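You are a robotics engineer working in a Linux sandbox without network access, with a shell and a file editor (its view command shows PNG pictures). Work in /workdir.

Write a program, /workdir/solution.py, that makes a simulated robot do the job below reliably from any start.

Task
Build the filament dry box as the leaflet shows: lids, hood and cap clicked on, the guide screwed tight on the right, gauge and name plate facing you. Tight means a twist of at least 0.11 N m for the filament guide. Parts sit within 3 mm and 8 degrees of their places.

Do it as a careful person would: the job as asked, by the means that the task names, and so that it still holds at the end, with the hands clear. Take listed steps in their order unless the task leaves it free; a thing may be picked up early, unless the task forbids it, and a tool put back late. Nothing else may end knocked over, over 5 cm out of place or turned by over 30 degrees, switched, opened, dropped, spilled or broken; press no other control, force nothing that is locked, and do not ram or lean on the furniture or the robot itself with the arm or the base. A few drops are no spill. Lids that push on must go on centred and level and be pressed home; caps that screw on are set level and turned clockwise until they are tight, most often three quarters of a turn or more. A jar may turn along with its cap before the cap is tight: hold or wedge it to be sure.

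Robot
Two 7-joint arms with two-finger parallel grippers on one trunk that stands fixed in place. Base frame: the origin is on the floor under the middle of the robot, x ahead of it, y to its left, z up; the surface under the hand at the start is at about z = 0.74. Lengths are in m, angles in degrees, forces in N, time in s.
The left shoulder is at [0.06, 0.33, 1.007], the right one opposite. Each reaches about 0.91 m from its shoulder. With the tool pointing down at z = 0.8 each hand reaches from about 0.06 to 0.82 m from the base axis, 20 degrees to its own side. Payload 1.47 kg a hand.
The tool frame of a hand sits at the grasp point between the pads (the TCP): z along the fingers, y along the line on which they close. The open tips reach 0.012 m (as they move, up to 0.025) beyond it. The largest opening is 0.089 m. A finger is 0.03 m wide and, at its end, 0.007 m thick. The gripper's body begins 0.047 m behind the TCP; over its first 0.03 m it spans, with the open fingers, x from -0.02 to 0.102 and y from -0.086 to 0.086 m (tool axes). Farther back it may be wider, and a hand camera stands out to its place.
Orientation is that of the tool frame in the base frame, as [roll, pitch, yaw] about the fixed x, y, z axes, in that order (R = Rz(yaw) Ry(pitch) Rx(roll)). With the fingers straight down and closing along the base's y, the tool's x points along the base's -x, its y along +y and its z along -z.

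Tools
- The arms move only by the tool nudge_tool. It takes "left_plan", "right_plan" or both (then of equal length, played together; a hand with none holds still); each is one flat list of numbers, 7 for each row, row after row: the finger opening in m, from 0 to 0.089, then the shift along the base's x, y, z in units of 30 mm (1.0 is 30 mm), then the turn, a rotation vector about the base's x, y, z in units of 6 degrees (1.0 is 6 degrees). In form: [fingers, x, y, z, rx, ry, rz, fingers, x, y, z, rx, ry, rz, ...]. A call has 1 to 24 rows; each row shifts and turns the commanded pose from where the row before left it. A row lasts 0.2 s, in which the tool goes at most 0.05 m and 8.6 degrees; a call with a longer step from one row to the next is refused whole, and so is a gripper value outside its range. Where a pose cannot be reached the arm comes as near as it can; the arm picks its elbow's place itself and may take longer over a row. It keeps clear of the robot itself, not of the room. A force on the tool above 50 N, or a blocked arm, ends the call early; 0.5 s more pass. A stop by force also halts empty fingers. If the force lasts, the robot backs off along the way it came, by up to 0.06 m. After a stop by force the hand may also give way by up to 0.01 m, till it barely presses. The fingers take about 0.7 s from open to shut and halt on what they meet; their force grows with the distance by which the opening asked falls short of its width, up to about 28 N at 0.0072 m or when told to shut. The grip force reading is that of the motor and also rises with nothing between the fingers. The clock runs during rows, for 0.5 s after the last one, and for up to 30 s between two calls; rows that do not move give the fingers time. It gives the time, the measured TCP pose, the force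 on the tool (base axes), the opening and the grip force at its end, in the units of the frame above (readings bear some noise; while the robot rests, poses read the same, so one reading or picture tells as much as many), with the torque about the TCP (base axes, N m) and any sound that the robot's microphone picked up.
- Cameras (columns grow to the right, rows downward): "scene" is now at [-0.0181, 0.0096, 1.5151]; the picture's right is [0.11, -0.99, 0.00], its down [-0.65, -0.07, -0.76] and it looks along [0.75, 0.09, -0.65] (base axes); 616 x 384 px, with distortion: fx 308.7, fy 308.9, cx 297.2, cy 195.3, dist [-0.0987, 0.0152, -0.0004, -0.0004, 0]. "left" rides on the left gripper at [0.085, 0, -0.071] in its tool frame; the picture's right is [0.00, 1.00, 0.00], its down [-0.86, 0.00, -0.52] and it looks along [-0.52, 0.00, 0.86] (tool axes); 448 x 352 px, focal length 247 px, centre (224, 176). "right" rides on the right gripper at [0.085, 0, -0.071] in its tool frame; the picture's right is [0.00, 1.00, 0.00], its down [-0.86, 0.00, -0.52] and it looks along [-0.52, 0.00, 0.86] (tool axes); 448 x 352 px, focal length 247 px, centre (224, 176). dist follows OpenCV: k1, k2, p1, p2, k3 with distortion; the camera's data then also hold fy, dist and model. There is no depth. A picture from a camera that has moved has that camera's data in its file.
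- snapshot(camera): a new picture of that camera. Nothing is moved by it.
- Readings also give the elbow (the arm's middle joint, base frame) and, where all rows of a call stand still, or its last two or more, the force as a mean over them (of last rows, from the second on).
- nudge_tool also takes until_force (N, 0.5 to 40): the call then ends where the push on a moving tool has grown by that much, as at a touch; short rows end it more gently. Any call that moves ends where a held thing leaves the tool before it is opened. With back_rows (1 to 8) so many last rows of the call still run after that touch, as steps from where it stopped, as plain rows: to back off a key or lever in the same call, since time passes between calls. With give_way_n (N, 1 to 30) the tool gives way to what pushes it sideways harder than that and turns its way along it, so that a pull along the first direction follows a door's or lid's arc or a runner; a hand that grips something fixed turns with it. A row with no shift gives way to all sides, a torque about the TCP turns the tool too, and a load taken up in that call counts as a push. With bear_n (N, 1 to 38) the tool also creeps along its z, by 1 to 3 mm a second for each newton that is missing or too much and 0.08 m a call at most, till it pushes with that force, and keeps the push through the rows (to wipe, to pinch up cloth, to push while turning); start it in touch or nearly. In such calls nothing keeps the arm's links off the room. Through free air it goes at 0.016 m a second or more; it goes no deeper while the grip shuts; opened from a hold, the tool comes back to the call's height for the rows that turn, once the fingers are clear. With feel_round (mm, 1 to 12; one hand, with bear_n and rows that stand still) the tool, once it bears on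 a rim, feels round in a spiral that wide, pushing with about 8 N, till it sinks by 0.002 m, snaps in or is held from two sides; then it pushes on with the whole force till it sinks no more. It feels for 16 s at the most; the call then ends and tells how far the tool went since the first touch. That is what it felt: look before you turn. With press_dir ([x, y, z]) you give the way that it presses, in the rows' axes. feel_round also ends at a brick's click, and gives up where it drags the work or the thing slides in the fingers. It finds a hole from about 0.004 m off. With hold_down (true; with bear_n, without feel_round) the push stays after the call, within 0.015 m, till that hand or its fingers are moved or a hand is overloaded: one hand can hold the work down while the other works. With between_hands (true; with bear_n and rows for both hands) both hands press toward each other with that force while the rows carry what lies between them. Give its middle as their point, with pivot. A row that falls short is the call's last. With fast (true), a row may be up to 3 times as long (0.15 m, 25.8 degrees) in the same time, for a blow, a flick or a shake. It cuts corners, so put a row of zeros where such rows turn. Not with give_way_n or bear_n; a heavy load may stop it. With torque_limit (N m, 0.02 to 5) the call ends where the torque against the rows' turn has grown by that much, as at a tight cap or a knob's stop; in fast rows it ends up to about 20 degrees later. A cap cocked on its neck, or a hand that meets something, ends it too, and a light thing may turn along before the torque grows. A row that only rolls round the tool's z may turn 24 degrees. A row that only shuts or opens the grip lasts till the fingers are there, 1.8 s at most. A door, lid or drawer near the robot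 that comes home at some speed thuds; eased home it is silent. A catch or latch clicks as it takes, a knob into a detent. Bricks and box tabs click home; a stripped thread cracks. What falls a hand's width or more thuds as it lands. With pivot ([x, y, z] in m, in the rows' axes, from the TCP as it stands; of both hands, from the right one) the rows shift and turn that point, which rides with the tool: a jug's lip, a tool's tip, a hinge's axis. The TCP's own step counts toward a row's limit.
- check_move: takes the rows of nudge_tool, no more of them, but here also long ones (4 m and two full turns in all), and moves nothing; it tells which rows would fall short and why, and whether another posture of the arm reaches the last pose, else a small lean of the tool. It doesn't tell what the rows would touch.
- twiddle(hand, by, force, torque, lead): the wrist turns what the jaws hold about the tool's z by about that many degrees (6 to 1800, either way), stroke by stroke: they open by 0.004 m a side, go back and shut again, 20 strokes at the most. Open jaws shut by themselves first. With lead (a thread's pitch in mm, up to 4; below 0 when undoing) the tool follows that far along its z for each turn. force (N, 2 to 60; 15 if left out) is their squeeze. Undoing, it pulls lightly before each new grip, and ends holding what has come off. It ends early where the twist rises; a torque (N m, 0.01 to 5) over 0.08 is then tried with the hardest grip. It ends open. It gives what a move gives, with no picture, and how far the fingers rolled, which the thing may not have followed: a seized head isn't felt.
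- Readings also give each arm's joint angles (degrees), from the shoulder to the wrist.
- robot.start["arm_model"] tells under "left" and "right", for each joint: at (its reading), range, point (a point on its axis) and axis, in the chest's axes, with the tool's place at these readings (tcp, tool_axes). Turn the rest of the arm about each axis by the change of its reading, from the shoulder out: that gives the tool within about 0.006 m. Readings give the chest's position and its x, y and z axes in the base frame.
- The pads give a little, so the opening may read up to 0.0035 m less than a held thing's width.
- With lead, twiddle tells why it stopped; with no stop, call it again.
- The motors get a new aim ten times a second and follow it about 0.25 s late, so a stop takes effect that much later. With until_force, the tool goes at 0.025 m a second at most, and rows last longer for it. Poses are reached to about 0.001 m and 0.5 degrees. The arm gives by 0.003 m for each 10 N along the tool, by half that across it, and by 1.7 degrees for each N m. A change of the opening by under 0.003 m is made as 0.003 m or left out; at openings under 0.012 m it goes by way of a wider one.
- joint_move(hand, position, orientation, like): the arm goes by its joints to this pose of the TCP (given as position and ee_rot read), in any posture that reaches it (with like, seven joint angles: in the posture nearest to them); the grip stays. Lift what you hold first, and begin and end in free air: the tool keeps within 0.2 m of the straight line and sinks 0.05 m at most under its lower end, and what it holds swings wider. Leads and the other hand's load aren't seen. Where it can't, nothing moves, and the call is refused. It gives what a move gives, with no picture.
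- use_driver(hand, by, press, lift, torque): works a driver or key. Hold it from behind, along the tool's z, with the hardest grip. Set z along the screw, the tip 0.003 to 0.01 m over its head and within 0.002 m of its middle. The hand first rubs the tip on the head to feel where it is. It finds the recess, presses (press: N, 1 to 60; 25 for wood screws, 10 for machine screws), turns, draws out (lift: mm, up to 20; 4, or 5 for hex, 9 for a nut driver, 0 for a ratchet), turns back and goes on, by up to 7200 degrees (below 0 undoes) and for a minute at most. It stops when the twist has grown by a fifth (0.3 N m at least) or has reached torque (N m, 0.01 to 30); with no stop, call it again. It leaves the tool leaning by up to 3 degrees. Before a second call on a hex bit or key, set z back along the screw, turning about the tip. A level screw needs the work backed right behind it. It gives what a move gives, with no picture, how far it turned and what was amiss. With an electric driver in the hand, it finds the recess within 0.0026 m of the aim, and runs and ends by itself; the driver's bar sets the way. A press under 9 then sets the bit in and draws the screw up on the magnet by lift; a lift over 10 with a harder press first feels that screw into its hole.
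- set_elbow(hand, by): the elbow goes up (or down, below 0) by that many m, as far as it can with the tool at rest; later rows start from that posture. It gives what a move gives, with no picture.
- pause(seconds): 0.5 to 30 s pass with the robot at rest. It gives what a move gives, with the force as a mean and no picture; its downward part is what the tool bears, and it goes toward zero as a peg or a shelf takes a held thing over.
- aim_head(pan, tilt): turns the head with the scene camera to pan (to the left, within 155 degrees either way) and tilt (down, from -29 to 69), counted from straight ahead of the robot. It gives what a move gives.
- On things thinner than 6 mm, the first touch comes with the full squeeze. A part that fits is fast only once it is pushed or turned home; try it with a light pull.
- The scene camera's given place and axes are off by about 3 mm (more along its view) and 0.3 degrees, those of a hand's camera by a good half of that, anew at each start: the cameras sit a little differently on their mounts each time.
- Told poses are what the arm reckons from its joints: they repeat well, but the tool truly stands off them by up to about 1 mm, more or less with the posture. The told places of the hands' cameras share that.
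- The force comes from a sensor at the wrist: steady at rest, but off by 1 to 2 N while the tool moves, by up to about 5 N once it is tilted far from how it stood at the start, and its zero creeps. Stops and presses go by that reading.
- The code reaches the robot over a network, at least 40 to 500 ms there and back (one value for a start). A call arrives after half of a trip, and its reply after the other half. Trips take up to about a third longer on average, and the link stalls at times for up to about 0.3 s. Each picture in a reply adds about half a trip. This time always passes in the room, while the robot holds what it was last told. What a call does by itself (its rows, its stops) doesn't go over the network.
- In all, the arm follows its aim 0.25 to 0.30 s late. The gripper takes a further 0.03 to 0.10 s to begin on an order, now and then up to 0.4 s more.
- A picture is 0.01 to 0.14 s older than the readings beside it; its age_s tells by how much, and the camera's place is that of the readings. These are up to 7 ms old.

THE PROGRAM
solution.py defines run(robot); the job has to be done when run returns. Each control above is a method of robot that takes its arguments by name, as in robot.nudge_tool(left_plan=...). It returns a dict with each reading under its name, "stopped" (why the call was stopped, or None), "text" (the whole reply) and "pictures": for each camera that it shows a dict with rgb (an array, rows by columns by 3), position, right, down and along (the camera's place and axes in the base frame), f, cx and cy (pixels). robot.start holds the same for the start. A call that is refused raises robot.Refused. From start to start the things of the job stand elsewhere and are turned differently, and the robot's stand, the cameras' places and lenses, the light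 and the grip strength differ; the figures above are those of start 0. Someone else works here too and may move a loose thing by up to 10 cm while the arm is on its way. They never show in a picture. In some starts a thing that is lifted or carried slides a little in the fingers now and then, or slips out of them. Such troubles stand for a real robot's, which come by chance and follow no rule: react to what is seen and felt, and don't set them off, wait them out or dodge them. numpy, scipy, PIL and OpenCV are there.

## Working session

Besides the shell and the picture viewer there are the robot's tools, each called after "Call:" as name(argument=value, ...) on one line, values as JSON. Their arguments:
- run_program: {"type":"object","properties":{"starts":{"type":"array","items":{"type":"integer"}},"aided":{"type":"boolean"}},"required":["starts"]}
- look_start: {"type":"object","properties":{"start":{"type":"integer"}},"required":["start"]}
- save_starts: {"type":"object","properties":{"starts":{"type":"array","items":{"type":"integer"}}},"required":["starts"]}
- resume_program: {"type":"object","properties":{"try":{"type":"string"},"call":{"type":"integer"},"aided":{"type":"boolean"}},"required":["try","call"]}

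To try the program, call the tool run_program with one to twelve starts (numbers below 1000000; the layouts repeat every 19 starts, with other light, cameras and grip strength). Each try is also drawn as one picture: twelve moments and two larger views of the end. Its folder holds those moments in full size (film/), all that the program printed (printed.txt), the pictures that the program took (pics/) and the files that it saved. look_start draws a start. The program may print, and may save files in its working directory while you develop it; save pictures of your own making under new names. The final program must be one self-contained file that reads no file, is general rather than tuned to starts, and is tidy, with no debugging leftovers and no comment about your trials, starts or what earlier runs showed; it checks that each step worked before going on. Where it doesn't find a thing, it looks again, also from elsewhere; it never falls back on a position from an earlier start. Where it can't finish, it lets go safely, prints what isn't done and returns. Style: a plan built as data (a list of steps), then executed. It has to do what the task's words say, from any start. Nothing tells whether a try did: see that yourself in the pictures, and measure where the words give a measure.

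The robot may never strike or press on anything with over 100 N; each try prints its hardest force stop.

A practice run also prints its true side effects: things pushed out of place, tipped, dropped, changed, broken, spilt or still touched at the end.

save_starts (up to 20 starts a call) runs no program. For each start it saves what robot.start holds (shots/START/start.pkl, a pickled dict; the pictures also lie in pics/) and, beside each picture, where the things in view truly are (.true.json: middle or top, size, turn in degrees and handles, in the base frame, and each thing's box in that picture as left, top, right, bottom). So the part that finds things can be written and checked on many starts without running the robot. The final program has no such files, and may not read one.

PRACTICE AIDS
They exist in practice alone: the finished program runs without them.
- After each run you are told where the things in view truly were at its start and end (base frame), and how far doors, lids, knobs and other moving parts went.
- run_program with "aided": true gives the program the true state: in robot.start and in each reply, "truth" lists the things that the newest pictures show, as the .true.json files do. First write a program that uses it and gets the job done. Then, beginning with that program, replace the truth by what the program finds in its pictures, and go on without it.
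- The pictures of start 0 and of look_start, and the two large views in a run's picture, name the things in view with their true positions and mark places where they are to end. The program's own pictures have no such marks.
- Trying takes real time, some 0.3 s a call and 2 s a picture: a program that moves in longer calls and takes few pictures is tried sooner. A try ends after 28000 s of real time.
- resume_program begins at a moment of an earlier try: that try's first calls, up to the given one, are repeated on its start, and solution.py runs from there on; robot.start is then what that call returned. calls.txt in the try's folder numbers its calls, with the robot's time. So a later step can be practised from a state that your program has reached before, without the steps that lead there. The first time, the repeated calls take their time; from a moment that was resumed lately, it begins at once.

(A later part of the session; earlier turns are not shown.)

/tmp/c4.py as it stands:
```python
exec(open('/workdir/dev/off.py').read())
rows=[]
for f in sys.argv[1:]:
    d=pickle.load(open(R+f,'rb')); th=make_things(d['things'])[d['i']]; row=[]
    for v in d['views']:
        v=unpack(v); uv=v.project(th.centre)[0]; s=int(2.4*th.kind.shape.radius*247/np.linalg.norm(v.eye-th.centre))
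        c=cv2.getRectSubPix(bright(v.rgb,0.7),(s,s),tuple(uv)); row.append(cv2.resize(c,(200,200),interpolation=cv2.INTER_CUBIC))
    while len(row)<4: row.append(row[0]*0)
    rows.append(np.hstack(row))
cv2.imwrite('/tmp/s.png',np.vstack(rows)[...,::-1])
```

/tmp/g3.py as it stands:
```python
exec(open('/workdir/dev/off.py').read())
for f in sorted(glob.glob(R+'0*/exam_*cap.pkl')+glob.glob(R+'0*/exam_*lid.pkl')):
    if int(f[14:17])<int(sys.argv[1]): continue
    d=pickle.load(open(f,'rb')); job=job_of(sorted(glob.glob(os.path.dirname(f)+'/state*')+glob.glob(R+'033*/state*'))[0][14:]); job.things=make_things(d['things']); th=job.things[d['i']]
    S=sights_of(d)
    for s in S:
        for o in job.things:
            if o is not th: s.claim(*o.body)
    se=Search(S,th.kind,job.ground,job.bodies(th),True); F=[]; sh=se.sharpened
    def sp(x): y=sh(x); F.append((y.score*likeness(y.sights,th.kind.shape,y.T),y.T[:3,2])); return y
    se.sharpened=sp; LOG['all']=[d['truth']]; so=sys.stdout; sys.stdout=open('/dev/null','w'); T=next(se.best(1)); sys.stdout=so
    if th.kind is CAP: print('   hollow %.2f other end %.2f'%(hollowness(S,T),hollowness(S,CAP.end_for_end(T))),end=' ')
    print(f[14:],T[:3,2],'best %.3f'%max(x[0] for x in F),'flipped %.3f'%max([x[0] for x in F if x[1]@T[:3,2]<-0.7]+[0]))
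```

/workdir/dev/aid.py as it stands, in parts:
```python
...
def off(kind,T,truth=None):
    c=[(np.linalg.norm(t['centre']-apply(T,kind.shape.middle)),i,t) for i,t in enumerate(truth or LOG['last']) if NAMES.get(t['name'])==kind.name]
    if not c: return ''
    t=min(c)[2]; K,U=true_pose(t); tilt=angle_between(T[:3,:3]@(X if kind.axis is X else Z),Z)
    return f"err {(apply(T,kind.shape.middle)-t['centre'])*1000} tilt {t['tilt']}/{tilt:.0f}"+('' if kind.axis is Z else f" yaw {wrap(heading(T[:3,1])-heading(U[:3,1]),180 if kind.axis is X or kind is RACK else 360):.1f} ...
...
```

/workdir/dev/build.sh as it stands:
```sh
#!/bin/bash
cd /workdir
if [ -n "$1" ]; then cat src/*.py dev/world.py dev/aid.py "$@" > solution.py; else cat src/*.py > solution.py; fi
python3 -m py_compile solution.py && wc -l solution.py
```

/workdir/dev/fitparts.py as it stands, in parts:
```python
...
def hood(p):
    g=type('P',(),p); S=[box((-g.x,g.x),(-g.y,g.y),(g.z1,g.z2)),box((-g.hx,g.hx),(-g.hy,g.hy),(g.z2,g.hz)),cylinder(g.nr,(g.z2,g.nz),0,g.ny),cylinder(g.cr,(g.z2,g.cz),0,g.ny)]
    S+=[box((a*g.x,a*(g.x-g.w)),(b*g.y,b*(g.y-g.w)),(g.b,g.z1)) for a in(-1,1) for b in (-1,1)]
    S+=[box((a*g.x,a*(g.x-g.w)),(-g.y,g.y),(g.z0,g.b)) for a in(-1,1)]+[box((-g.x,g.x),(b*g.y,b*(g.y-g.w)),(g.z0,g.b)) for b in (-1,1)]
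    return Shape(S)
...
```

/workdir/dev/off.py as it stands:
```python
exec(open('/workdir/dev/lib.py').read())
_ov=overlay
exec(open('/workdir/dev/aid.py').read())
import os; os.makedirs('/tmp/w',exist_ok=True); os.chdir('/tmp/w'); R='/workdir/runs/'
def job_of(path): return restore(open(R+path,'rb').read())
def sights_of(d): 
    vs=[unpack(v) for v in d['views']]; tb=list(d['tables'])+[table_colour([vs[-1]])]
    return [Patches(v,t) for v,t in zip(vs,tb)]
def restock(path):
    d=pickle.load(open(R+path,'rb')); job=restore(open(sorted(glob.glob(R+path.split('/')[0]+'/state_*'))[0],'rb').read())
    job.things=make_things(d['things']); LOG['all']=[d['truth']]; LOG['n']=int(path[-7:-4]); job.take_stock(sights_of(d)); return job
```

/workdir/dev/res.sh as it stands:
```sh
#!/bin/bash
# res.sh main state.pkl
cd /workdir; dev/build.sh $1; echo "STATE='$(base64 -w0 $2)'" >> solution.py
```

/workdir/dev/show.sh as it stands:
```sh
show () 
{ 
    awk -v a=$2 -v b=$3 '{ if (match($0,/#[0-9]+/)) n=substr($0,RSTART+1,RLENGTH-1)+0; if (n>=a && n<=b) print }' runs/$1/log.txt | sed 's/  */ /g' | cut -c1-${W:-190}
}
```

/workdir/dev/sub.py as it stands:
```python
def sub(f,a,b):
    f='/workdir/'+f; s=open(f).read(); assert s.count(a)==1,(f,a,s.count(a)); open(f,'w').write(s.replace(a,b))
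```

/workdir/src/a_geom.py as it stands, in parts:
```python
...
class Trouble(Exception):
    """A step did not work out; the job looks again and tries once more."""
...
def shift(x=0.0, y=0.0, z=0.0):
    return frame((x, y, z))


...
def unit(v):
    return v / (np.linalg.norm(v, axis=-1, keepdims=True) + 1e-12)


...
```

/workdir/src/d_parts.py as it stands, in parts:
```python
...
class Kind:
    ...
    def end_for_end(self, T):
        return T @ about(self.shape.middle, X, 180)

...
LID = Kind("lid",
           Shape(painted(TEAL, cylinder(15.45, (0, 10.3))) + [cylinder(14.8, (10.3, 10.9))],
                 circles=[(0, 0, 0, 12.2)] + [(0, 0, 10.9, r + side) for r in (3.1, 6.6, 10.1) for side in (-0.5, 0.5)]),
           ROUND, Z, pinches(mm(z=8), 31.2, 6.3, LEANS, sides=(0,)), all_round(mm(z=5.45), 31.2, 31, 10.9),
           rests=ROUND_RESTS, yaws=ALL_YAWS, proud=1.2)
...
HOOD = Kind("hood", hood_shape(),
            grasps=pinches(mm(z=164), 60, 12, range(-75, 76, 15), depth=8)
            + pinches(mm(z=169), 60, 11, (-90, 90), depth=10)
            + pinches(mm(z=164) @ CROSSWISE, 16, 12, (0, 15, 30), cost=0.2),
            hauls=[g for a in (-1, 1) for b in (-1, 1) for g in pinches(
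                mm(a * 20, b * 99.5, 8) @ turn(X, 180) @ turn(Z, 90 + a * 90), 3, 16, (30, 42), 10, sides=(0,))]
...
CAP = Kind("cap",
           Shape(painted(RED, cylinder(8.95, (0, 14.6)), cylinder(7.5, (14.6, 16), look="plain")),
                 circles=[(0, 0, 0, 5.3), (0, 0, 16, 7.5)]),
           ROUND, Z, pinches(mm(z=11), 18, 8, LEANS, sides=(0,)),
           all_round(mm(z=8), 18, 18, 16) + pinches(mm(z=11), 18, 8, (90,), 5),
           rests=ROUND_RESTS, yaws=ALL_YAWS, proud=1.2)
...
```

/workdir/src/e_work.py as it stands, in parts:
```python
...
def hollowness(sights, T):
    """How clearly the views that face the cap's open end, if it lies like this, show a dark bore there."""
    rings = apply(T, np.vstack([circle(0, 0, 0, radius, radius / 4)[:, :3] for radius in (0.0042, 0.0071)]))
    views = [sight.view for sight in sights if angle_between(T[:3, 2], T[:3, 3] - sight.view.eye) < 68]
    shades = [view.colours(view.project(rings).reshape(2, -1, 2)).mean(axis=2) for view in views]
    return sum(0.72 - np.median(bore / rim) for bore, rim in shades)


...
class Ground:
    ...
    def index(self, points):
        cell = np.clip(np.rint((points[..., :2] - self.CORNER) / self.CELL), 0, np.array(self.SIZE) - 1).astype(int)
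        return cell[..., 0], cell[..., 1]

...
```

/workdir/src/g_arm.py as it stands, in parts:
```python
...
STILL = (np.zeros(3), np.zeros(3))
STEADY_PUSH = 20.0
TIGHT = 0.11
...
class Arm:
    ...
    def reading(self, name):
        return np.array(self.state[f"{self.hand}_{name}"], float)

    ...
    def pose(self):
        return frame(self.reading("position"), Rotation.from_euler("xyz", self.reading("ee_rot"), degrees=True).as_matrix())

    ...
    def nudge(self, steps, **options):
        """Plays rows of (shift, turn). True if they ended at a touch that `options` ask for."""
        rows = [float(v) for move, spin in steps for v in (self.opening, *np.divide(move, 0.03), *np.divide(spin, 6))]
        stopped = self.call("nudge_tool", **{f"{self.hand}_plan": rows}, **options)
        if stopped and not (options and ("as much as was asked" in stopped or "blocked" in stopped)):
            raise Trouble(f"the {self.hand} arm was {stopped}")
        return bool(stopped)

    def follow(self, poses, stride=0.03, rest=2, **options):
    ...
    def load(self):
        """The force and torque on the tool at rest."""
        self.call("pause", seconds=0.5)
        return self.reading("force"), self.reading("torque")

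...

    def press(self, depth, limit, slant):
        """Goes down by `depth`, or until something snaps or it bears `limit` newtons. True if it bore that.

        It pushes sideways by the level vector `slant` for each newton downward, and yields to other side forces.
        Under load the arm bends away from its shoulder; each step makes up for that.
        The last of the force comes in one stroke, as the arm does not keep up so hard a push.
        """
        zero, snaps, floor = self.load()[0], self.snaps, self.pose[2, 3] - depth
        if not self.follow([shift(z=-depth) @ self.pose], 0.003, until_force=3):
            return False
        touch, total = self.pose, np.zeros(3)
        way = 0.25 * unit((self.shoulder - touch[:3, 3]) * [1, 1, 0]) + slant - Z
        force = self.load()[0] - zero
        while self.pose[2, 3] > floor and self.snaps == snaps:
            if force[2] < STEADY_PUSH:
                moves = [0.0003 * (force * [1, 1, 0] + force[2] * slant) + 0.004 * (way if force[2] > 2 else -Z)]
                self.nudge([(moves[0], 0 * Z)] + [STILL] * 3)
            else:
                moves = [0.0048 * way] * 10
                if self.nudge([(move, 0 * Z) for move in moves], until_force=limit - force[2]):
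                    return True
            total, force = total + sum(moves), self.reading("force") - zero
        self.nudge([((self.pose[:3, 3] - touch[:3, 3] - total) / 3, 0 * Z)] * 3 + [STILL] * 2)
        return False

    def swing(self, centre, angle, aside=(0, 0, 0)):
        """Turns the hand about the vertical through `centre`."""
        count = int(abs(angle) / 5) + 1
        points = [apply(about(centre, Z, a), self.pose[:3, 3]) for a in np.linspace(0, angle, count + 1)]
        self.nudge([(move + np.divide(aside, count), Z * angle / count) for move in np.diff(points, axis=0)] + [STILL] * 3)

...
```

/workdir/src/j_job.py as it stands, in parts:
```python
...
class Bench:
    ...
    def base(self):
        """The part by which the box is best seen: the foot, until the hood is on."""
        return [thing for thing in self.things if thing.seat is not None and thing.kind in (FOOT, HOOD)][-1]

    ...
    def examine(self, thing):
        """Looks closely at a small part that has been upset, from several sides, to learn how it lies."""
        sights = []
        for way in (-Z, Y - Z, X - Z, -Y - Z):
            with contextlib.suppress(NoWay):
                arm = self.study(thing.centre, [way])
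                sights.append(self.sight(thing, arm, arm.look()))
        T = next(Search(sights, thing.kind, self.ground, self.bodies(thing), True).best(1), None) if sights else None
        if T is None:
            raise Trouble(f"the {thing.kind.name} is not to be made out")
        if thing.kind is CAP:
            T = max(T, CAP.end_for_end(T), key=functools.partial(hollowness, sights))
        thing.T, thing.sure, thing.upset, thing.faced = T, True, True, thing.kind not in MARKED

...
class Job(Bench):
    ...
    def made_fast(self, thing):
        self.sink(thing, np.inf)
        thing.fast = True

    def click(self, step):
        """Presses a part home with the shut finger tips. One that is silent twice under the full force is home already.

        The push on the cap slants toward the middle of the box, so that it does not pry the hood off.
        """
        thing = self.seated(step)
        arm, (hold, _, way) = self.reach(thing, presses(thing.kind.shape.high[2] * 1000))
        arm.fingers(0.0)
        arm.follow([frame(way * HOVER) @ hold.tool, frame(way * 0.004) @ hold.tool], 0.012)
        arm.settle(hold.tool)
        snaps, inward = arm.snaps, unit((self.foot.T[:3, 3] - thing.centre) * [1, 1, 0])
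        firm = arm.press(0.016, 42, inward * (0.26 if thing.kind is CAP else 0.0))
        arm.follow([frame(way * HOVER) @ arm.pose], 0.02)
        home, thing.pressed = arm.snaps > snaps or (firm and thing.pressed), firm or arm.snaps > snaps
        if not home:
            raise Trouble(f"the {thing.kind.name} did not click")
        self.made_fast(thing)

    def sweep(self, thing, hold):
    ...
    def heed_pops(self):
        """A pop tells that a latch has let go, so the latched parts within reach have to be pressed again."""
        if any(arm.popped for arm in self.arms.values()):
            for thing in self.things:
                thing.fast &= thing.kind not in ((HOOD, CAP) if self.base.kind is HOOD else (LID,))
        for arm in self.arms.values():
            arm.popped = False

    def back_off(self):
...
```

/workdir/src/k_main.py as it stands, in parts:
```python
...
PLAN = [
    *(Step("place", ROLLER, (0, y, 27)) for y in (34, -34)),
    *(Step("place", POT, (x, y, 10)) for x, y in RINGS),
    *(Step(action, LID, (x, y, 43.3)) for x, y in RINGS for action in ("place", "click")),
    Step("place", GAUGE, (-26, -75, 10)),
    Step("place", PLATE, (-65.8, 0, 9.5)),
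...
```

Call:
resume_program(try="034_start101", call=216, aided=true)

```text
start 101: the program ran to its end; ended at 2228 s after 920 calls; force stops 0; side effects: none; picture: runs/035_start101/film.png
truly, at the start (base frame, m): spool roller middle [0.489, 0.006, 0.763], turned -96.0 degrees; spool roller middle [0.481, -0.063, 0.763], turned -96.0 degrees; silica gel pot middle [0.552, 0.265, 0.76], turned -161.0 degrees; silica gel pot middle [0.831, 0.059, 0.76], turned 22.0 degrees; silica gel pot middle [0.574, 0.11, 0.76], turned -20.0 degrees; humidity gauge middle [0.464, -0.172, 0.756], turned -168.0 degrees; name plate middle [0.51, -0.135, 0.752], turned 171.0 degrees; sample spool middle [0.662, 0.2, 0.806], turned -87.0 degrees; gel pot lid middle [0.517, 0.091, 0.745], turned 104.0 degrees; gel pot lid middle [0.579, 0.198, 0.745], turned -173.0 degrees; gel pot lid middle [0.486, 0.296, 0.745], turned -152.0 degrees; clear hood middle [0.729, -0.308, 0.789], turned 159.0 degrees; filament guide middle [0.537, -0.191, 0.755], turned 107.0 degrees; dust cap middle [0.535, -0.274, 0.748], turned 13.0 degrees; roller holder middle [0.485, -0.028, 0.751], turned -96.0 degrees; spool holder middle [0.662, 0.2, 0.753], turned -87.0 degrees
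truly, at the end (base frame, m): silica gel pot middle [0.68, -0.129, 0.77], turned 7.0 degrees; silica gel pot middle [0.638, 0.027, 0.77], turned -38.0 degrees; humidity gauge middle [0.633, -0.126, 0.766], turned -90.0 degrees; name plate middle [0.594, -0.05, 0.762], turned -90.0 degrees; sample spool middle [0.66, -0.051, 0.827], turned -90.0 degrees; gel pot lid middle [0.682, 0.026, 0.79], turned 104.0 degrees; gel pot lid middle [0.68, -0.129, 0.79], turned 127.0 degrees; gel pot lid middle [0.638, 0.027, 0.79], turned 33.0 degrees; clear hood middle [0.659, -0.051, 0.836], turned -91.0 degrees; filament guide middle [0.659, -0.123, 0.917], turned 122.0 degrees; dust cap middle [0.659, -0.123, 0.932], turned -133.0 degrees
LEFT 0
```

```bash
cd /workdir; grep -v "^   #" runs/035_start101/log.txt | grep -E "examine|again|VIA|found (lid|cap|pot)" | sed -E 's/ q \[[^]]*\]//; s/open [0-9./]*//' | cut -c1-130 | head -40; grep -E "HEARD" runs/035_start101/log.txt | sed -E 's/ q \[.*//; s/ +/ /g; s/p \[[^]]*\]//; s/M \[[^]]*\]//' ; python3 /tmp/g3.py 35; cat dev/summ.py; cd runs;  python3 /tmp/c4.py 035_start101/exam*lid.pkl
```

```text
 #216 plan lid l26 lean 0/0  to [500.  200.  755.4] VIA tilt 90 cpu 2
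 #218 plan lid l26 lean 0/0  to [500.  200.  755.4] VIA tilt 90 cpu 2
 #280 found pot m0 [830.9  59.8 759.8] 
 #280 found pot m0 [574.7 110.5 759.8] 
 #280 found pot m0 [600.5 350.6 759.7] 
 #280 found lid m0 [516.9  91.4 745.4] 
 #280 found lid m0 [499.6 300.2 745.5] 
 #280 found lid m0 [578.7 198.9 745.4] 
 #280 found cap m0 [ 499.5 -299.3  748. ] 
 #318 examine pot
 #333 found pot m0 [600.2 349.9 759.7] 
 #333 plan pot l44 lean 30/60  to [550. 400. 755.] VIA tilt 90 cpu 9
 #335 plan pot l41 lean 60/30  to [600. 350. 755.] VIA tilt 90 cpu 7
 #339 plan pot l41 lean 60/30  to [600. 400. 755.] VIA tilt 90 cpu 9
 #355 examine pot
 #369 found pot m0 [599.5 387.6 755. ] 
 #369 plan pot l33 lean 30/60  to [700. 350. 740.] VIA tilt 0 cpu 7
 #373 plan pot l33 lean 30/60  to [700. 350. 740.] VIA tilt 0 cpu 8
 #387 examine pot
 #401 found pot m0 [700.3 350.  759.8] 
 #460 examine lid
 #473 found lid m0 [499.5 300.  745.5] 
 #473 plan lid r35 lean 60/30  to [450.  200.  755.4] VIA tilt 90 cpu 2
 #478 plan lid l37 lean 60/30  to [500.  300.  755.4] VIA tilt 90 cpu 3
no free way up for the left hand; looking again
 #507 found lid m0 [498.8 300.6 745.5] 
 #507 found lid m0 [517.3  92.2 745.5] 
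 #507 found lid m0 [578.4 198.6 745.4] 
 #507 found cap m0 [ 500.5 -299.9  748. ] 
 #579 plan lid r37 lean 60/30  to [450.  200.  755.4] VIA tilt 90 cpu 2
 #583 plan lid r37 lean 60/30  to [450.  200.  755.4] VIA tilt 90 cpu 2
 #597 examine lid
 #610 found lid m0 [454.9 201.4 755.5] err [-0.1 -0.6 -0.5] tilt 90/90
 #719 plan hood r25 lean 0/90  to [ 600. -400.  740.] VIA tilt 0 cpu 2
 #724 plan hood r25 lean 0/90  to [ 600. -400.  740.] VIA tilt 0 cpu 2
 #1015 examine cap
 #1027 found cap m0 [ 500.9 -299.5  748. ] err [-0.1  0.5  0. ] tilt 180/180
 #1027 plan cap r38 lean 30/60  to [ 600. -300.  749.] VIA tilt 90 cpu 2
 #1029 plan cap r38 lean 30/60  to [ 550. -400.  749.] VIA tilt 90 cpu 2
 #1043 examine cap
 #541 nudge r t1165  F [-0.6, -0.7, 3.8]  g 0.0 22.3 STOP HEARD snap
 #576 nudge r t1220  F [-0.3, -0.4, 12.8]  g 0.0 21.5 HEARD snap
 #648 nudge l t1361  F [-1.1, 0.5, 4.0]  g 0.0 21.7 STOP HEARD snap
 #780 nudge r t1596  F [-0.1, -0.8, 23.3]  g 0.0 21.9 HEARD snap
 #1097 nudge l t2170  F [0.0, 0.5, 1.1]  g 0.0 22.6 STOP HEARD pop, snap
 #1113 nudge l t2193  F [0.7, -0.4, 22.2]  g 0.0 21.8 HEARD snap
   hollow 1.57 other end 0.00 035_start101/exam_1027_cap.pkl [ 0.  0. -1.] best 0.560 flipped 0.548
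   hollow 0.01 other end 0.00 035_start101/exam_1058_cap.pkl [1. 0. 0.] best 0.624 flipped 0.000
035_start101/exam_473_lid.pkl [ 0.  0. -1.] best 0.622 flipped 0.503
035_start101/exam_610_lid.pkl [1. 0. 0.] best 0.631 flipped 0.629
import sys,re,glob,os
for d in sorted(glob.glob(f'/workdir/runs/{sys.argv[1]}*'),key=lambda d:int(d.split('start')[1].split('_')[0])):
    if not os.path.exists(d+'/log.txt'): continue
    L=open(d+'/log.txt').read().split('\n'); out=[]; step=''; n=0; t=0; snaps=0; downs=[]
    for l in L:
        m=re.match(r'\s+#(\d+)',l)
        if m: n=int(m[1])
        m=re.search(r' t(\d+) p ',l)
        if m: t=m[1]
        if l.startswith('=='): step=' '.join(l.split()[1:3])
        if 'HEARD' in l:
            h=l.split('HEARD')[1].split(' q ')[0].strip()
            if 'snap' in h and step.startswith('click'): snaps+=1
            else: out.append(f'#{n} [{step}] heard {h}')
        if '!!' in l: out.append(f'#{n} [{step}] '+l.split('!!')[1].split(' q ')[0][:70])
        if 'looking again' in l: out.append(f'#{n} [{step}] '+l.split(';')[0][:100])
        if l.startswith('LEFT') and l!='LEFT []': out.append(l[:60])
        if 'Error' in l or 'Traceback' in l: out.append(l[:150])
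        if 'UNSEATED' in l or 'MISSING' in l: out.append(f'#{n} '+l.split('unsure')[1])
        if ' NONE ' in l or ' examine ' in l or 'SLID' in l: out.append(re.sub(r'\s+',' ',l)[1:110])
        if ' down left' in l and abs(float(l.split()[-1]))>2.5: out.append(f'[{step}]'+l)
        m=re.match(r' #\d+ (held|locate|found) (.*?) (moved|m0).*err \[(.*?)\] tilt (\d+)/(\d+)(?: yaw (\S+))?',l)
        if m:
            e=[float(x) for x in m[4].split()]; lim=6.6 if m[1]=='found' else 3.6
            s=re.search(r's(\d\.\d+)/',l); tl=abs(int(m[5])-int(m[6])); tl=min(tl,abs(180-int(m[5])-int(m[6]))) if m[2] in('roller','spool') else tl
            if (max(map(abs,e))>lim and (not s or float(s[1])>.2)) or tl>5 or (m[7] and abs(float(m[7]))>4 and not(m[1]!='held' and abs(float(m[7]))>172 and m[2][0] in 'gnf')): out.append('ERR'+re.sub(r'\s+',' ',l)[:135])
    s=int(d.split('start')[1].split('_')[0])
    print(f"{os.path.basename(d)} L{s%19} calls {n} t {t} snaps {snaps}")
    for o in out[:int(os.environ.get('N',14))]: print('    ',o)
```

View /tmp/s.png

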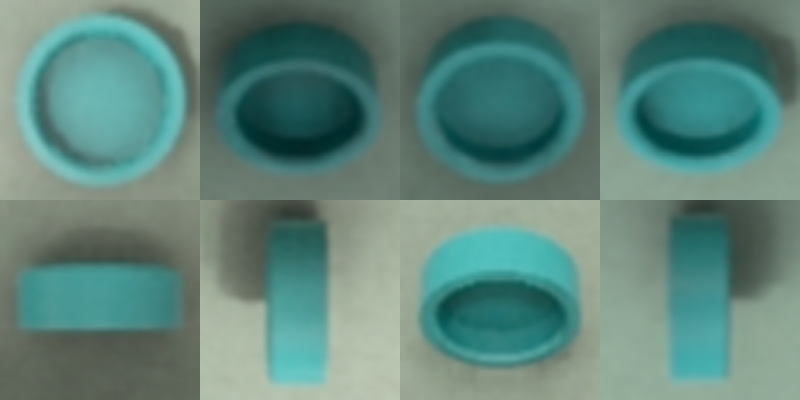

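```bash
cd /workdir; . dev/show.sh; W=150 show 035_start101 1080 1136 | sed -E 's/ q \[.*//' | grep -v -E "pause|joint"; grep -B3 -A1 "no free way up" runs/035_start101/log.txt | cut -c1-200
```

```text
 #1082 nudge l t2148 p [ 634.3 -99.9 1030.3] F [0.2, 0.3, 0.6] M [-0.05, 0.06, -0.03] g 0.0455 0.0
 #1083 locate cap moved [1.8 0.4 0. ] [0. 0. 0.] s0.42/1.00 L0.65 err [ 0.1 -0.1 0.1] tilt 0/0 
 #1084 nudge l t2150 p [ 634.4 -99.8 1030.3] F [0.5, 0.4, 0.6] M [-0.06, 0.09, -0.05] g 0.0 23.2
 #1085 nudge l t2152 p [ 658.4 -122.8 976.9] F [0.3, 0.3, 0.6] M [-0.06, 0.07, -0.04] g 0.0 22.6
 #1086 nudge l t2154 p [ 659.2 -123.7 974.1] F [0.4, 0.4, 0.4] M [-0.1, 0.09, -0.05] g 0.0 22.7
 #1088 nudge l t2156 p [ 659.3 -123.6 969.6] F [0.2, 0.6, 1.1] M [-0.08, 0.08, -0.04] g 0.0 21.7 STOP
 #1090 nudge l t2159 p [ 659.5 -123.7 969.4] F [-0.4, 1.2, 4.4] M [-0.07, 0.1, -0.05] g 0.0 21.5
 #1091 nudge l t2161 p [ 659.3 -123. 969.3] F [0.4, -0.4, 7.5] M [-0.11, 0.05, -0.03] g 0.0 21.8
 #1092 nudge l t2162 p [ 658.9 -122.6 969.2] F [1.4, -3.0, 10.6] M [-0.18, 0.04, -0.05] g 0.0 21.8
 #1093 nudge l t2164 p [ 658.1 -121.7 968.9] F [1.4, -3.2, 13.8] M [-0.18, 0.05, -0.06] g 0.0 22.2
 #1094 nudge l t2165 p [ 657.9 -121.3 968.7] F [1.1, -4.2, 16.9] M [-0.21, 0.07, -0.07] g 0.0 22.1
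 #1095 nudge l t2166 p [ 657.7 -121.2 968.6] F [2.5, -5.5, 19.1] M [-0.28, 0.03, -0.08] g 0.0 22.2
 #1096 nudge l t2168 p [ 657.7 -121.2 968.5] F [2.5, -6.3, 22.2] M [-0.29, 0.03, -0.07] g 0.0 21.8
 #1097 nudge l t2170 p [ 657.6 -119.7 967.9] F [0.0, 0.5, 1.1] M [-0.09, 0.06, -0.05] g 0.0 22.6 STOP HEARD pop, snap
 #1098 nudge l t2172 p [ 633.5 -96.8 1023.9] F [0.4, 0.5, 0.6] M [-0.07, 0.09, -0.06] g 0.0 22.9
== click hood 1099 2173.0 cpu 243
 #1100 nudge l t2175 p [ 636.1 -28.1 1011.3] F [0.3, 0.4, 0.3] M [-0.09, 0.04, -0.04] g 0.0452 0.0
 #1101 locate hood moved [0.6 0.9 0. ] [ 0. -0. -0.1] s0.79/0.75 L0.22 err [-0. 0.6 -0. ] tilt 0/0 yaw 0.8 
 #1102 nudge l t2177 p [ 636.1 -28. 1011.4] F [0.3, 0.5, 0.3] M [-0.1, 0.05, -0.04] g 0.0 21.9
 #1103 nudge l t2179 p [658.4 -48.4 957.7] F [0.3, 0.4, 0.6] M [-0.07, 0.07, -0.04] g 0.0 22.4
 #1104 nudge l t2181 p [659.3 -50.5 955. ] F [0.1, 0.5, 0.4] M [-0.08, 0.04, -0.03] g 0.0 22.2
 #1106 nudge l t2183 p [659.6 -50.4 950.4] F [0.0, 0.5, 1.0] M [-0.05, 0.05, -0.03] g 0.0 23.0 STOP
 #1108 nudge l t2186 p [659.9 -50.5 950.3] F [-1.4, 1.4, 4.7] M [-0.04, 0.09, -0.03] g 0.0 21.6
 #1109 nudge l t2188 p [659.8 -50.4 950.3] F [-0.4, 0.6, 8.5] M [-0.09, 0.09, -0.05] g 0.0 22.1
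 #1110 nudge l t2189 p [659.6 -50.3 950.3] F [-0.4, 1.1, 11.8] M [-0.08, 0.09, -0.05] g 0.0 22.5
 #1111 nudge l t2190 p [659.4 -50.2 950.3] F [0.7, 0.1, 15.3] M [-0.1, 0.09, -0.06] g 0.0 22.0
 #1112 nudge l t2192 p [659.3 -50.2 950.3] F [1.2, 0.3, 19.0] M [-0.1, 0.06, -0.08] g 0.0 21.8
 #1113 nudge l t2193 p [659.4 -50.5 950.4] F [0.7, -0.4, 22.2] M [-0.13, 0.07, -0.05] g 0.0 21.8 HEARD snap
 #1114 nudge l t2195 p [659.9 -50.7 950.5] F [0.2, 0.6, 0.3] M [-0.11, 0.05, -0.05] g 0.0 22.8
 #1115 nudge l t2197 p [ 636.6 -27.4 1006.7] F [0.5, 0.7, 0.6] M [-0.11, 0.08, -0.07] g 0.0 22.5
== click cap 1116 2198.2 cpu 243
 #1117 nudge l t2200 p [ 636.8 -100.4 1028.9] F [0.4, 0.8, 0.5] M [-0.11, 0.07, -0.06] g 0.0452 0.0
 #1118 locate cap moved [0.2 0.4 0. ] [0. 0. 0.] s0.44/1.00 L0.64 err [ 0.3 0.3 -0.1] tilt 0/0 
 #1119 nudge l t2202 p [ 636.8 -100.5 1028.9] F [0.4, 0.8, 0.7] M [-0.1, 0.09, -0.06] g 0.0 20.1
 #1120 nudge l t2205 p [ 658.3 -122.3 976. ] F [0.2, 0.3, 0.4] M [-0.07, 0.06, -0.03] g 0.0 20.7
 #1121 nudge l t2206 p [ 659.7 -123.1 972.4] F [0.3, 0.3, 0.5] M [-0.07, 0.07, -0.04] g 0.0 20.4
 #1123 nudge l t2209 p [ 659.5 -123.3 968.3] F [0.2, 0.6, 1.1] M [-0.06, 0.1, -0.04] g 0.0 21.8 STOP
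 #1125 nudge l t2211 p [ 659.6 -123.5 968.1] F [-0.3, 1.1, 4.3] M [-0.07, 0.11, -0.05] g 0.0 22.6
 #1126 nudge l t2213 p [ 659.4 -123.2 968.1] F [1.0, -1.2, 7.4] M [-0.11, 0.07, -0.02] g 0.0 22.1
 #1127 nudge l t2214 p [ 659.2 -122.9 968. ] F [1.9, -3.6, 10.5] M [-0.17, 0.04, -0.02] g 0.0 21.8
 #1128 nudge l t2216 p [ 659.2 -122.8 967.9] F [1.2, -4.0, 13.9] M [-0.2, 0.05, -0.02] g 0.0 22.0
 #1129 nudge l t2217 p [ 659.1 -122.3 967.9] F [2.8, -5.4, 16.7] M [-0.26, 0.01, -0.02] g 0.0 22.0
 #1130 nudge l t2218 p [ 659. -122.2 967.9] F [2.1, -5.6, 20.0] M [-0.26, 0.03, -0.02] g 0.0 22.0
 #1131 nudge l t2220 p [ 658.9 -122.1 967.8] F [1.5, -5.9, 23.3] M [-0.26, 0.05, -0.02] g 0.0 21.9
 #1132 nudge l t2222 p [ 658.4 -121.5 968.2] F [-0.9, 0.7, 2.3] M [-0.07, 0.1, -0.04] g 0.0 20.7 STOP
 #1133 nudge l t2224 p [ 635.2 -98.5 1023.6] F [0.4, 0.3, 0.4] M [-0.07, 0.07, -0.04] g 0.0 20.5
 #1134 nudge l t2225 p [ 635.1 -98.4 1023.5] F [0.4, 0.3, 0.4] M [-0.07, 0.07, -0.04] g 0.0099 0.1
 #1135 nudge l t2226 p [ 635.1 -98.4 1050.8] F [0.3, 0.4, 0.7] M [-0.07, 0.08, -0.04] g 0.0099 0.1
 #478 plan lid l37 lean 60/30 open 0.055/0.043 q [ -9  47   1 157 -20 -82 -10] to [500.  300.  755.4] VIA tilt 90 cpu 3
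   #479 nudge r t1038 p [464.  237.3 979.7] F [0.3, -0.3, 0.5] M [-0.08, 0.04, 0.01] g 0.0548 0.1   q [ 39  25  13 116 -16 -20   6]
   #480 joint r t1041 p [ 379.5 -500.  1070.4] F [0.1, -0.5, 0.1] M [0.05, -0.01, -0.01] g 0.0548 0.0   q [-27 -30  -3 130   4  71 -31]
no free way up for the left hand; looking again
   #481 nudge l t1043 p [ 573.9  490.1 1039.9] F [0.0, 0.2, 0.9] M [-0.04, 0.09, -0.02] g 0.0888 0.0   q [-19  -8  -1 125  18  35 -32]
```

```bash
cd /workdir; python3 - <<'E'
exec(open('/workdir/dev/sub.py').read())
J='src/j_job.py'; G='src/g_arm.py'
s=open('/workdir/'+G).read(); a=s.index('    def press('); b=s.index('    def swing(')
s=s[:a]+'''    def press(self, depth, limit, slant):
        """Goes down by `depth`, or until something snaps or it bears `limit` newtons. True if it bore that.

        For each newton beyond a light push it also pushes sideways by `slant`; it yields to other side forces.
        Under load the arm bends away from its shoulder; each step makes up for that.
        The last of the force comes in one stroke, as the arm does not keep up so hard a push.
        """
        zero, snaps, floor = self.load()[0], self.snaps, self.pose[2, 3] - depth
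        if not self.follow([shift(z=-depth) @ self.pose], 0.003, until_force=3):
            return False
        aim, steady = self.pose[:3, 3], True
        brace, force = 0.25 * unit((self.shoulder - aim) * [1, 1, 0]), self.load()[0] - zero
        while self.pose[2, 3] > floor and self.snaps == snaps:
            beyond = max(0.0, force[2] - LIGHT_PUSH)
            if steady and force[2] < STEADY_PUSH:
                way = brace * (force[2] > 2) + slant * (beyond > 0) - Z
                move = 0.0004 * (force * [1, 1, 0] + beyond * slant) + 0.004 * way
                steady = not self.nudge([(move, 0 * Z)] + [STILL] * 3, until_force=15)
            else:
                move = 0.048 * (brace + slant - Z)
                if self.nudge([(move / 10, 0 * Z)] * 10, until_force=min(limit - force[2], 40)):
                    return True
            aim, force = aim + move if steady else self.pose[:3, 3], self.reading("force") - zero
        self.nudge([((self.pose[:3, 3] - aim) / 3, 0 * Z)] * 3 + [STILL] * 2)
        return False

'''+s[b:]
s=s.replace('STEADY_PUSH = 20.0','LIGHT_PUSH, STEADY_PUSH = 11.0, 28.0')
open('/workdir/'+G,'w').write(s)
sub(J,'(0.26 if thing.kind is CAP','(0.34 if thing.kind is CAP')
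sub(J,'''        if thing.kind is CAP:
            T = max(T, CAP.end_for_end(T), key=functools.partial(hollowness, sights))
''','''        if thing.kind in (LID, CAP):
            T = max(T, thing.kind.end_for_end(T), key=lambda way: (
                thing.upset * round(way[:3, 2] @ thing.T[:3, 2]) + (thing.kind is CAP) * hollowness(sights, way)))
''')
sub(J,'''        """Looks closely at a small part that has been upset, from several sides, to learn how it lies."""''','''        """Looks closely at a small part that has been upset, from several sides, to learn how it lies.

        The ends of a lid or the cap look much alike, so it also counts which way round they were last found.
        """''')
E
cat > dev/m_pop.py <<'E'
def main(job):
    job.survey=None
    for step in (PLAN[-1],PLAN[-1]):
        try: job.click(step)
        except Trouble as t: print(t)
E
ls runs/035_start101/state_10* runs/030_start77/state_6* runs/030_start105/state_6* runs/030_start112/state_7* runs/030_start97/state_6*; dev/res.sh dev/m_pop.py $(ls runs/035_start101/state_10[78]* | tail -1)
```

```text
runs/030_start105/state_662.pkl
runs/030_start105/state_687.pkl
runs/030_start112/state_712.pkl
runs/030_start112/state_736.pkl
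runs/030_start77/state_602.pkl
runs/030_start77/state_622.pkl
runs/030_start97/state_616.pkl
runs/035_start101/state_1015.pkl
runs/035_start101/state_1078.pkl
runs/035_start101/state_1099.pkl
2134 solution.py
```

```bash
cd /workdir; python3 - <<'E'
G='/workdir/src/g_arm.py'
s=open(G).read(); a=s.index('        aim, steady = self.pose'); b=s.index('        self.nudge([((self.pose[:3, 3] - aim)')
s=s[:a]+'''        aim, blocked = self.pose[:3, 3], False
        brace, force = 0.25 * unit((self.shoulder - aim) * [1, 1, 0]), self.load()[0] - zero
        while self.pose[2, 3] > floor and self.snaps == snaps:
            if blocked or force[2] > STEADY_PUSH:
                move, blocked = 0.048 * (brace + slant - Z), False
                if self.nudge([(move / 10, 0 * Z)] * 10, until_force=min(limit - force[2], 40)):
                    return True
            else:
                beyond = max(0.0, force[2] - LIGHT_PUSH)
                way = brace * (force[2] > 2) + slant * (beyond > 0) - Z
                move = 0.0004 * (force * [1, 1, 0] + beyond * slant) + 0.004 * way
                blocked = self.nudge([(move, 0 * Z)] + [STILL] * 3, until_force=15)
            aim, force = self.pose[:3, 3] if blocked else aim + move, self.reading("force") - zero
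'''+s[b:]
open(G,'w').write(s)
E
dev/res.sh dev/m_pop.py runs/035_start101/state_1078.pkl
```

```text
2134 solution.py
```

Call:
resume_program(try="035_start101", call=1078, aided=true)

```text
start 101: the program ran to its end; ended at 2206 s after 42 calls; force stops 0; side effects: none; picture: runs/036_start101/film.png
truly, at the start (base frame, m): spool roller middle [0.489, 0.006, 0.763], turned -96.0 degrees; spool roller middle [0.481, -0.063, 0.763], turned -96.0 degrees; silica gel pot middle [0.552, 0.265, 0.76], turned -161.0 degrees; silica gel pot middle [0.831, 0.059, 0.76], turned 22.0 degrees; silica gel pot middle [0.574, 0.11, 0.76], turned -20.0 degrees; humidity gauge middle [0.464, -0.172, 0.756], turned -168.0 degrees; name plate middle [0.51, -0.135, 0.752], turned 171.0 degrees; sample spool middle [0.662, 0.2, 0.806], turned -87.0 degrees; gel pot lid middle [0.517, 0.091, 0.745], turned 104.0 degrees; gel pot lid middle [0.579, 0.198, 0.745], turned -173.0 degrees; gel pot lid middle [0.486, 0.296, 0.745], turned -152.0 degrees; clear hood middle [0.729, -0.308, 0.789], turned 159.0 degrees; filament guide middle [0.537, -0.191, 0.755], turned 107.0 degrees; dust cap middle [0.535, -0.274, 0.748], turned 13.0 degrees; roller holder middle [0.485, -0.028, 0.751], turned -96.0 degrees; spool holder middle [0.662, 0.2, 0.753], turned -87.0 degrees
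truly, at the end (base frame, m): silica gel pot middle [0.68, -0.129, 0.77], turned 7.0 degrees; silica gel pot middle [0.638, 0.026, 0.77], turned -36.0 degrees; humidity gauge middle [0.633, -0.126, 0.766], turned -90.0 degrees; name plate middle [0.593, -0.05, 0.762], turned -90.0 degrees; sample spool middle [0.66, -0.051, 0.827], turned -91.0 degrees; gel pot lid middle [0.682, 0.026, 0.79], turned 104.0 degrees; gel pot lid middle [0.68, -0.129, 0.79], turned 126.0 degrees; gel pot lid middle [0.638, 0.026, 0.79], turned 32.0 degrees; clear hood middle [0.66, -0.051, 0.836], turned -91.0 degrees; filament guide middle [0.659, -0.123, 0.917], turned 122.0 degrees; dust cap middle [0.659, -0.123, 0.931], turned -144.0 degrees; dry box foot middle [0.649, -0.051, 0.756], turned -91.0 degrees; roller holder middle [0.485, -0.029, 0.751], turned -96.0 degrees; spool holder middle [0.662, 0.2, 0.753], turned -87.0 degrees; dry box leaflet middle [0.983, -0.017, 0.873], turned -93.0 degrees
```

```bash
cd /workdir; grep -E "F \[|did not|^==" runs/036_start101/log.txt | sed -E 's/ q \[.*//; s/ +/ /g' | awk '/==|did/ || /g 0.0 /' | grep -v pause | cut -c1-130
```

```text
== click cap 1079 2140.6 cpu 1
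 #1085 nudge l t2152 p [ 634.6 -99.3 1029.4] F [0.2, 0.5, 0.4] M [-0.1, 0.05, -0.04] g 0.0 22.6 
 #1086 nudge l t2155 p [ 657.9 -122.3 976.8] F [0.2, 0.4, 0.4] M [-0.09, 0.04, -0.04] g 0.0 22.8 
 #1087 nudge l t2156 p [ 660.4 -123.3 974. ] F [0.3, 0.4, 0.6] M [-0.07, 0.08, -0.04] g 0.0 22.5 
 #1089 nudge l t2159 p [ 660.7 -123.5 969.4] F [0.2, 0.6, 1.0] M [-0.08, 0.08, -0.04] g 0.0 22.3 STOP 
 #1091 nudge l t2161 p [ 660.8 -123.7 969.2] F [-0.6, 1.1, 4.2] M [-0.09, 0.09, -0.05] g 0.0 22.1 
 #1092 nudge l t2163 p [ 660.5 -123.5 969.1] F [0.4, 0.3, 7.6] M [-0.09, 0.08, -0.04] g 0.0 21.8 
 #1093 nudge l t2164 p [ 660. -122.9 969.1] F [1.1, -0.3, 10.8] M [-0.12, 0.06, -0.05] g 0.0 21.8 
 #1094 nudge l t2166 p [ 660.1 -123.2 969. ] F [0.4, 0.9, 14.3] M [-0.08, 0.09, -0.05] g 0.0 21.8 
 #1095 nudge l t2167 p [ 659.8 -122.5 968.9] F [1.0, -2.1, 17.6] M [-0.17, 0.02, -0.03] g 0.0 22.1 
 #1096 nudge l t2169 p [ 659.3 -121.6 968.3] F [2.1, -2.6, 20.2] M [-0.19, 0.03, -0.04] g 0.0 21.8 
 #1097 nudge l t2170 p [ 659.2 -121.4 968.3] F [2.0, -3.8, 22.7] M [-0.23, 0.03, -0.03] g 0.0 22.1 
 #1098 nudge l t2172 p [ 659.1 -122.4 967.7] F [4.1, -8.0, 25.1] M [-0.34, -0.05, -0.02] g 0.0 22.6 HEARD snap
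 #1099 nudge l t2173 p [ 658.9 -122.1 968.2] F [1.2, -0.6, 2.6] M [-0.08, 0.01, -0.02] g 0.0 22.5 
 #1100 nudge l t2175 p [ 635.7 -99.1 1023.9] F [0.4, 0.4, 0.3] M [-0.08, 0.05, -0.04] g 0.0 22.9 
== click cap 1101 2176.2 cpu 2
 #1104 nudge l t2180 p [ 637. -100.6 1029.1] F [0.2, 0.5, 0.5] M [-0.08, 0.04, -0.04] g 0.0 23.1 
 #1105 nudge l t2182 p [ 658.2 -122.4 975.4] F [0.3, 0.5, 0.9] M [-0.07, 0.09, -0.04] g 0.0 22.9 
 #1106 nudge l t2184 p [ 659.4 -123.4 972.4] F [0.3, 0.4, 0.6] M [-0.07, 0.07, -0.03] g 0.0 22.8 
 #1108 nudge l t2186 p [ 659.3 -123.4 968.2] F [0.1, 0.7, 1.0] M [-0.08, 0.09, -0.04] g 0.0 22.0 STOP 
 #1110 nudge l t2189 p [ 659.5 -123.5 968. ] F [-0.8, 1.2, 4.7] M [-0.03, 0.12, -0.03] g 0.0 22.1 
 #1111 nudge l t2190 p [ 659.3 -123.3 967.9] F [0.2, 0.5, 7.8] M [-0.08, 0.1, -0.05] g 0.0 21.8 
 #1112 nudge l t2192 p [ 659.1 -123.2 967.8] F [0.9, 0.5, 10.9] M [-0.09, 0.06, -0.05] g 0.0 21.5 
 #1113 nudge l t2193 p [ 659. -123.1 967.7] F [0.5, 0.3, 14.5] M [-0.1, 0.09, -0.05] g 0.0 21.9 
 #1114 nudge l t2194 p [ 658.6 -122.9 967.9] F [2.8, -2.9, 17.1] M [-0.17, -0.01, -0.03] g 0.0 21.9 
 #1115 nudge l t2196 p [ 658.7 -122.8 967.8] F [0.8, -2.5, 20.6] M [-0.17, 0.07, -0.03] g 0.0 22.2 
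 #1116 nudge l t2198 p [ 658.4 -122.5 967.8] F [2.7, -5.0, 23.1] M [-0.25, 0.0, -0.03] g 0.0 22.6 
 #1117 nudge l t2199 p [ 658.3 -122.4 967.7] F [2.4, -5.7, 26.6] M [-0.27, 0.01, -0.03] g 0.0 21.7 
 #1118 nudge l t2201 p [ 658.7 -122.4 968.3] F [-1.0, 0.4, 2.1] M [-0.08, 0.09, -0.04] g 0.0 22.1 !!stopped in row 4 (left hand): 
 #1119 nudge l t2204 p [ 654.7 -116.3 967.8] F [0.0, 0.7, 2.4] M [-0.07, 0.09, -0.05] g 0.0 21.9 STOP HEARD pop
 #1120 nudge l t2206 p [ 630.9 -93.4 1023.8] F [0.5, 0.2, 0.4] M [-0.05, 0.09, -0.06] g 0.0 23.0 
```

```bash
cd /workdir; python3 - <<'E'
exec(open('/workdir/dev/sub.py').read())
J='src/j_job.py'; G='src/g_arm.py'
sub(G,'aim, blocked = self.pose[:3, 3], False','aim, course, blocked = self.pose[:3, 3], np.zeros(3), False')
sub(G,'move, blocked = 0.048 * (brace + slant - Z), False','move, blocked = 0.05 * unit(course), False')
sub(G,'''                blocked = self.nudge([(move, 0 * Z)] + [STILL] * 3, until_force=15)
''','''                course, blocked = course + move, self.nudge([(move, 0 * Z)] + [STILL] * 3, until_force=15)
''')
sub(G,'comes in one stroke, as the arm','comes in one stroke along the same course, as the arm')
sub(J,'''        """A pop tells that a latch has let go, so the latched parts within reach have to be pressed again."""
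        if any(arm.popped for arm in self.arms.values()):
            for thing in self.things:
                thing.fast &= thing.kind not in ((HOOD, CAP) if self.base.kind is HOOD else (LID,))
        for arm in self.arms.values():
            arm.popped = False
''','''        """A pop tells that a latch has let go: that of the hood, or of a lid while there is no hood."""
        for arm in self.arms.values():
            if arm.popped:
                self.doubt(HOOD if self.base.kind is HOOD else LID)
            arm.popped = False
''')
sub(J,'''    def click(self, step):''','''    def doubt(self, kind):
        """Has the parts of a kind pressed home once more."""
        for thing in self.things:
            thing.fast &= thing.kind is not kind

    def click(self, step):''')
sub(J,'''        home, thing.pressed = arm.snaps > snaps or (firm and thing.pressed), firm or arm.snaps > snaps
        if not home:
            raise Trouble(f"the {thing.kind.name} did not click")
        self.made_fast(thing)
''','''        snapped = arm.snaps > snaps
        home, thing.pressed = snapped or (firm and thing.pressed), firm or snapped
        if not home:
            raise Trouble(f"the {thing.kind.name} did not click")
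        if thing.kind is HOOD and not snapped:
            self.doubt(CAP)
        self.made_fast(thing)
''')
sub(J,'''so that it does not pry the hood off.
''','''so that it does not pry the hood off.
        If the hood turns out to be home after a pop, it is the cap that has let go.
''')
E
dev/res.sh dev/m_pop.py runs/035_start101/state_1078.pkl
```

```text
2142 solution.py
```

Call:
resume_program(try="035_start101", call=1078, aided=true)

```text
start 101: the program ran to its end; ended at 2210 s after 45 calls; force stops 0; side effects: none; picture: runs/037_start101/film.png
truly, at the start (base frame, m): spool roller middle [0.489, 0.006, 0.763], turned -96.0 degrees; spool roller middle [0.481, -0.063, 0.763], turned -96.0 degrees; silica gel pot middle [0.552, 0.265, 0.76], turned -161.0 degrees; silica gel pot middle [0.831, 0.059, 0.76], turned 22.0 degrees; silica gel pot middle [0.574, 0.11, 0.76], turned -20.0 degrees; humidity gauge middle [0.464, -0.172, 0.756], turned -168.0 degrees; name plate middle [0.51, -0.135, 0.752], turned 171.0 degrees; sample spool middle [0.662, 0.2, 0.806], turned -87.0 degrees; gel pot lid middle [0.517, 0.091, 0.745], turned 104.0 degrees; gel pot lid middle [0.579, 0.198, 0.745], turned -173.0 degrees; gel pot lid middle [0.486, 0.296, 0.745], turned -152.0 degrees; clear hood middle [0.729, -0.308, 0.789], turned 159.0 degrees; filament guide middle [0.537, -0.191, 0.755], turned 107.0 degrees; dust cap middle [0.535, -0.274, 0.748], turned 13.0 degrees; roller holder middle [0.485, -0.028, 0.751], turned -96.0 degrees; spool holder middle [0.662, 0.2, 0.753], turned -87.0 degrees
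truly, at the end (base frame, m): silica gel pot middle [0.68, -0.129, 0.77], turned 7.0 degrees; silica gel pot middle [0.638, 0.026, 0.77], turned -36.0 degrees; humidity gauge middle [0.633, -0.126, 0.766], turned -90.0 degrees; name plate middle [0.593, -0.05, 0.762], turned -90.0 degrees; sample spool middle [0.66, -0.051, 0.827], turned -91.0 degrees; gel pot lid middle [0.682, 0.026, 0.79], turned 104.0 degrees; gel pot lid middle [0.68, -0.129, 0.79], turned 126.0 degrees; gel pot lid middle [0.638, 0.026, 0.79], turned 32.0 degrees; clear hood middle [0.659, -0.051, 0.836], turned -91.0 degrees; filament guide middle [0.659, -0.123, 0.917], turned 122.0 degrees; dust cap middle [0.659, -0.123, 0.932], turned -144.0 degrees; dry box foot middle [0.649, -0.051, 0.756], turned -91.0 degrees; roller holder middle [0.485, -0.029, 0.751], turned -96.0 degrees; dry box leaflet middle [0.983, -0.017, 0.873], turned -93.0 degrees; spool holder middle [0.662, 0.2, 0.753], turned -87.0 degrees
```

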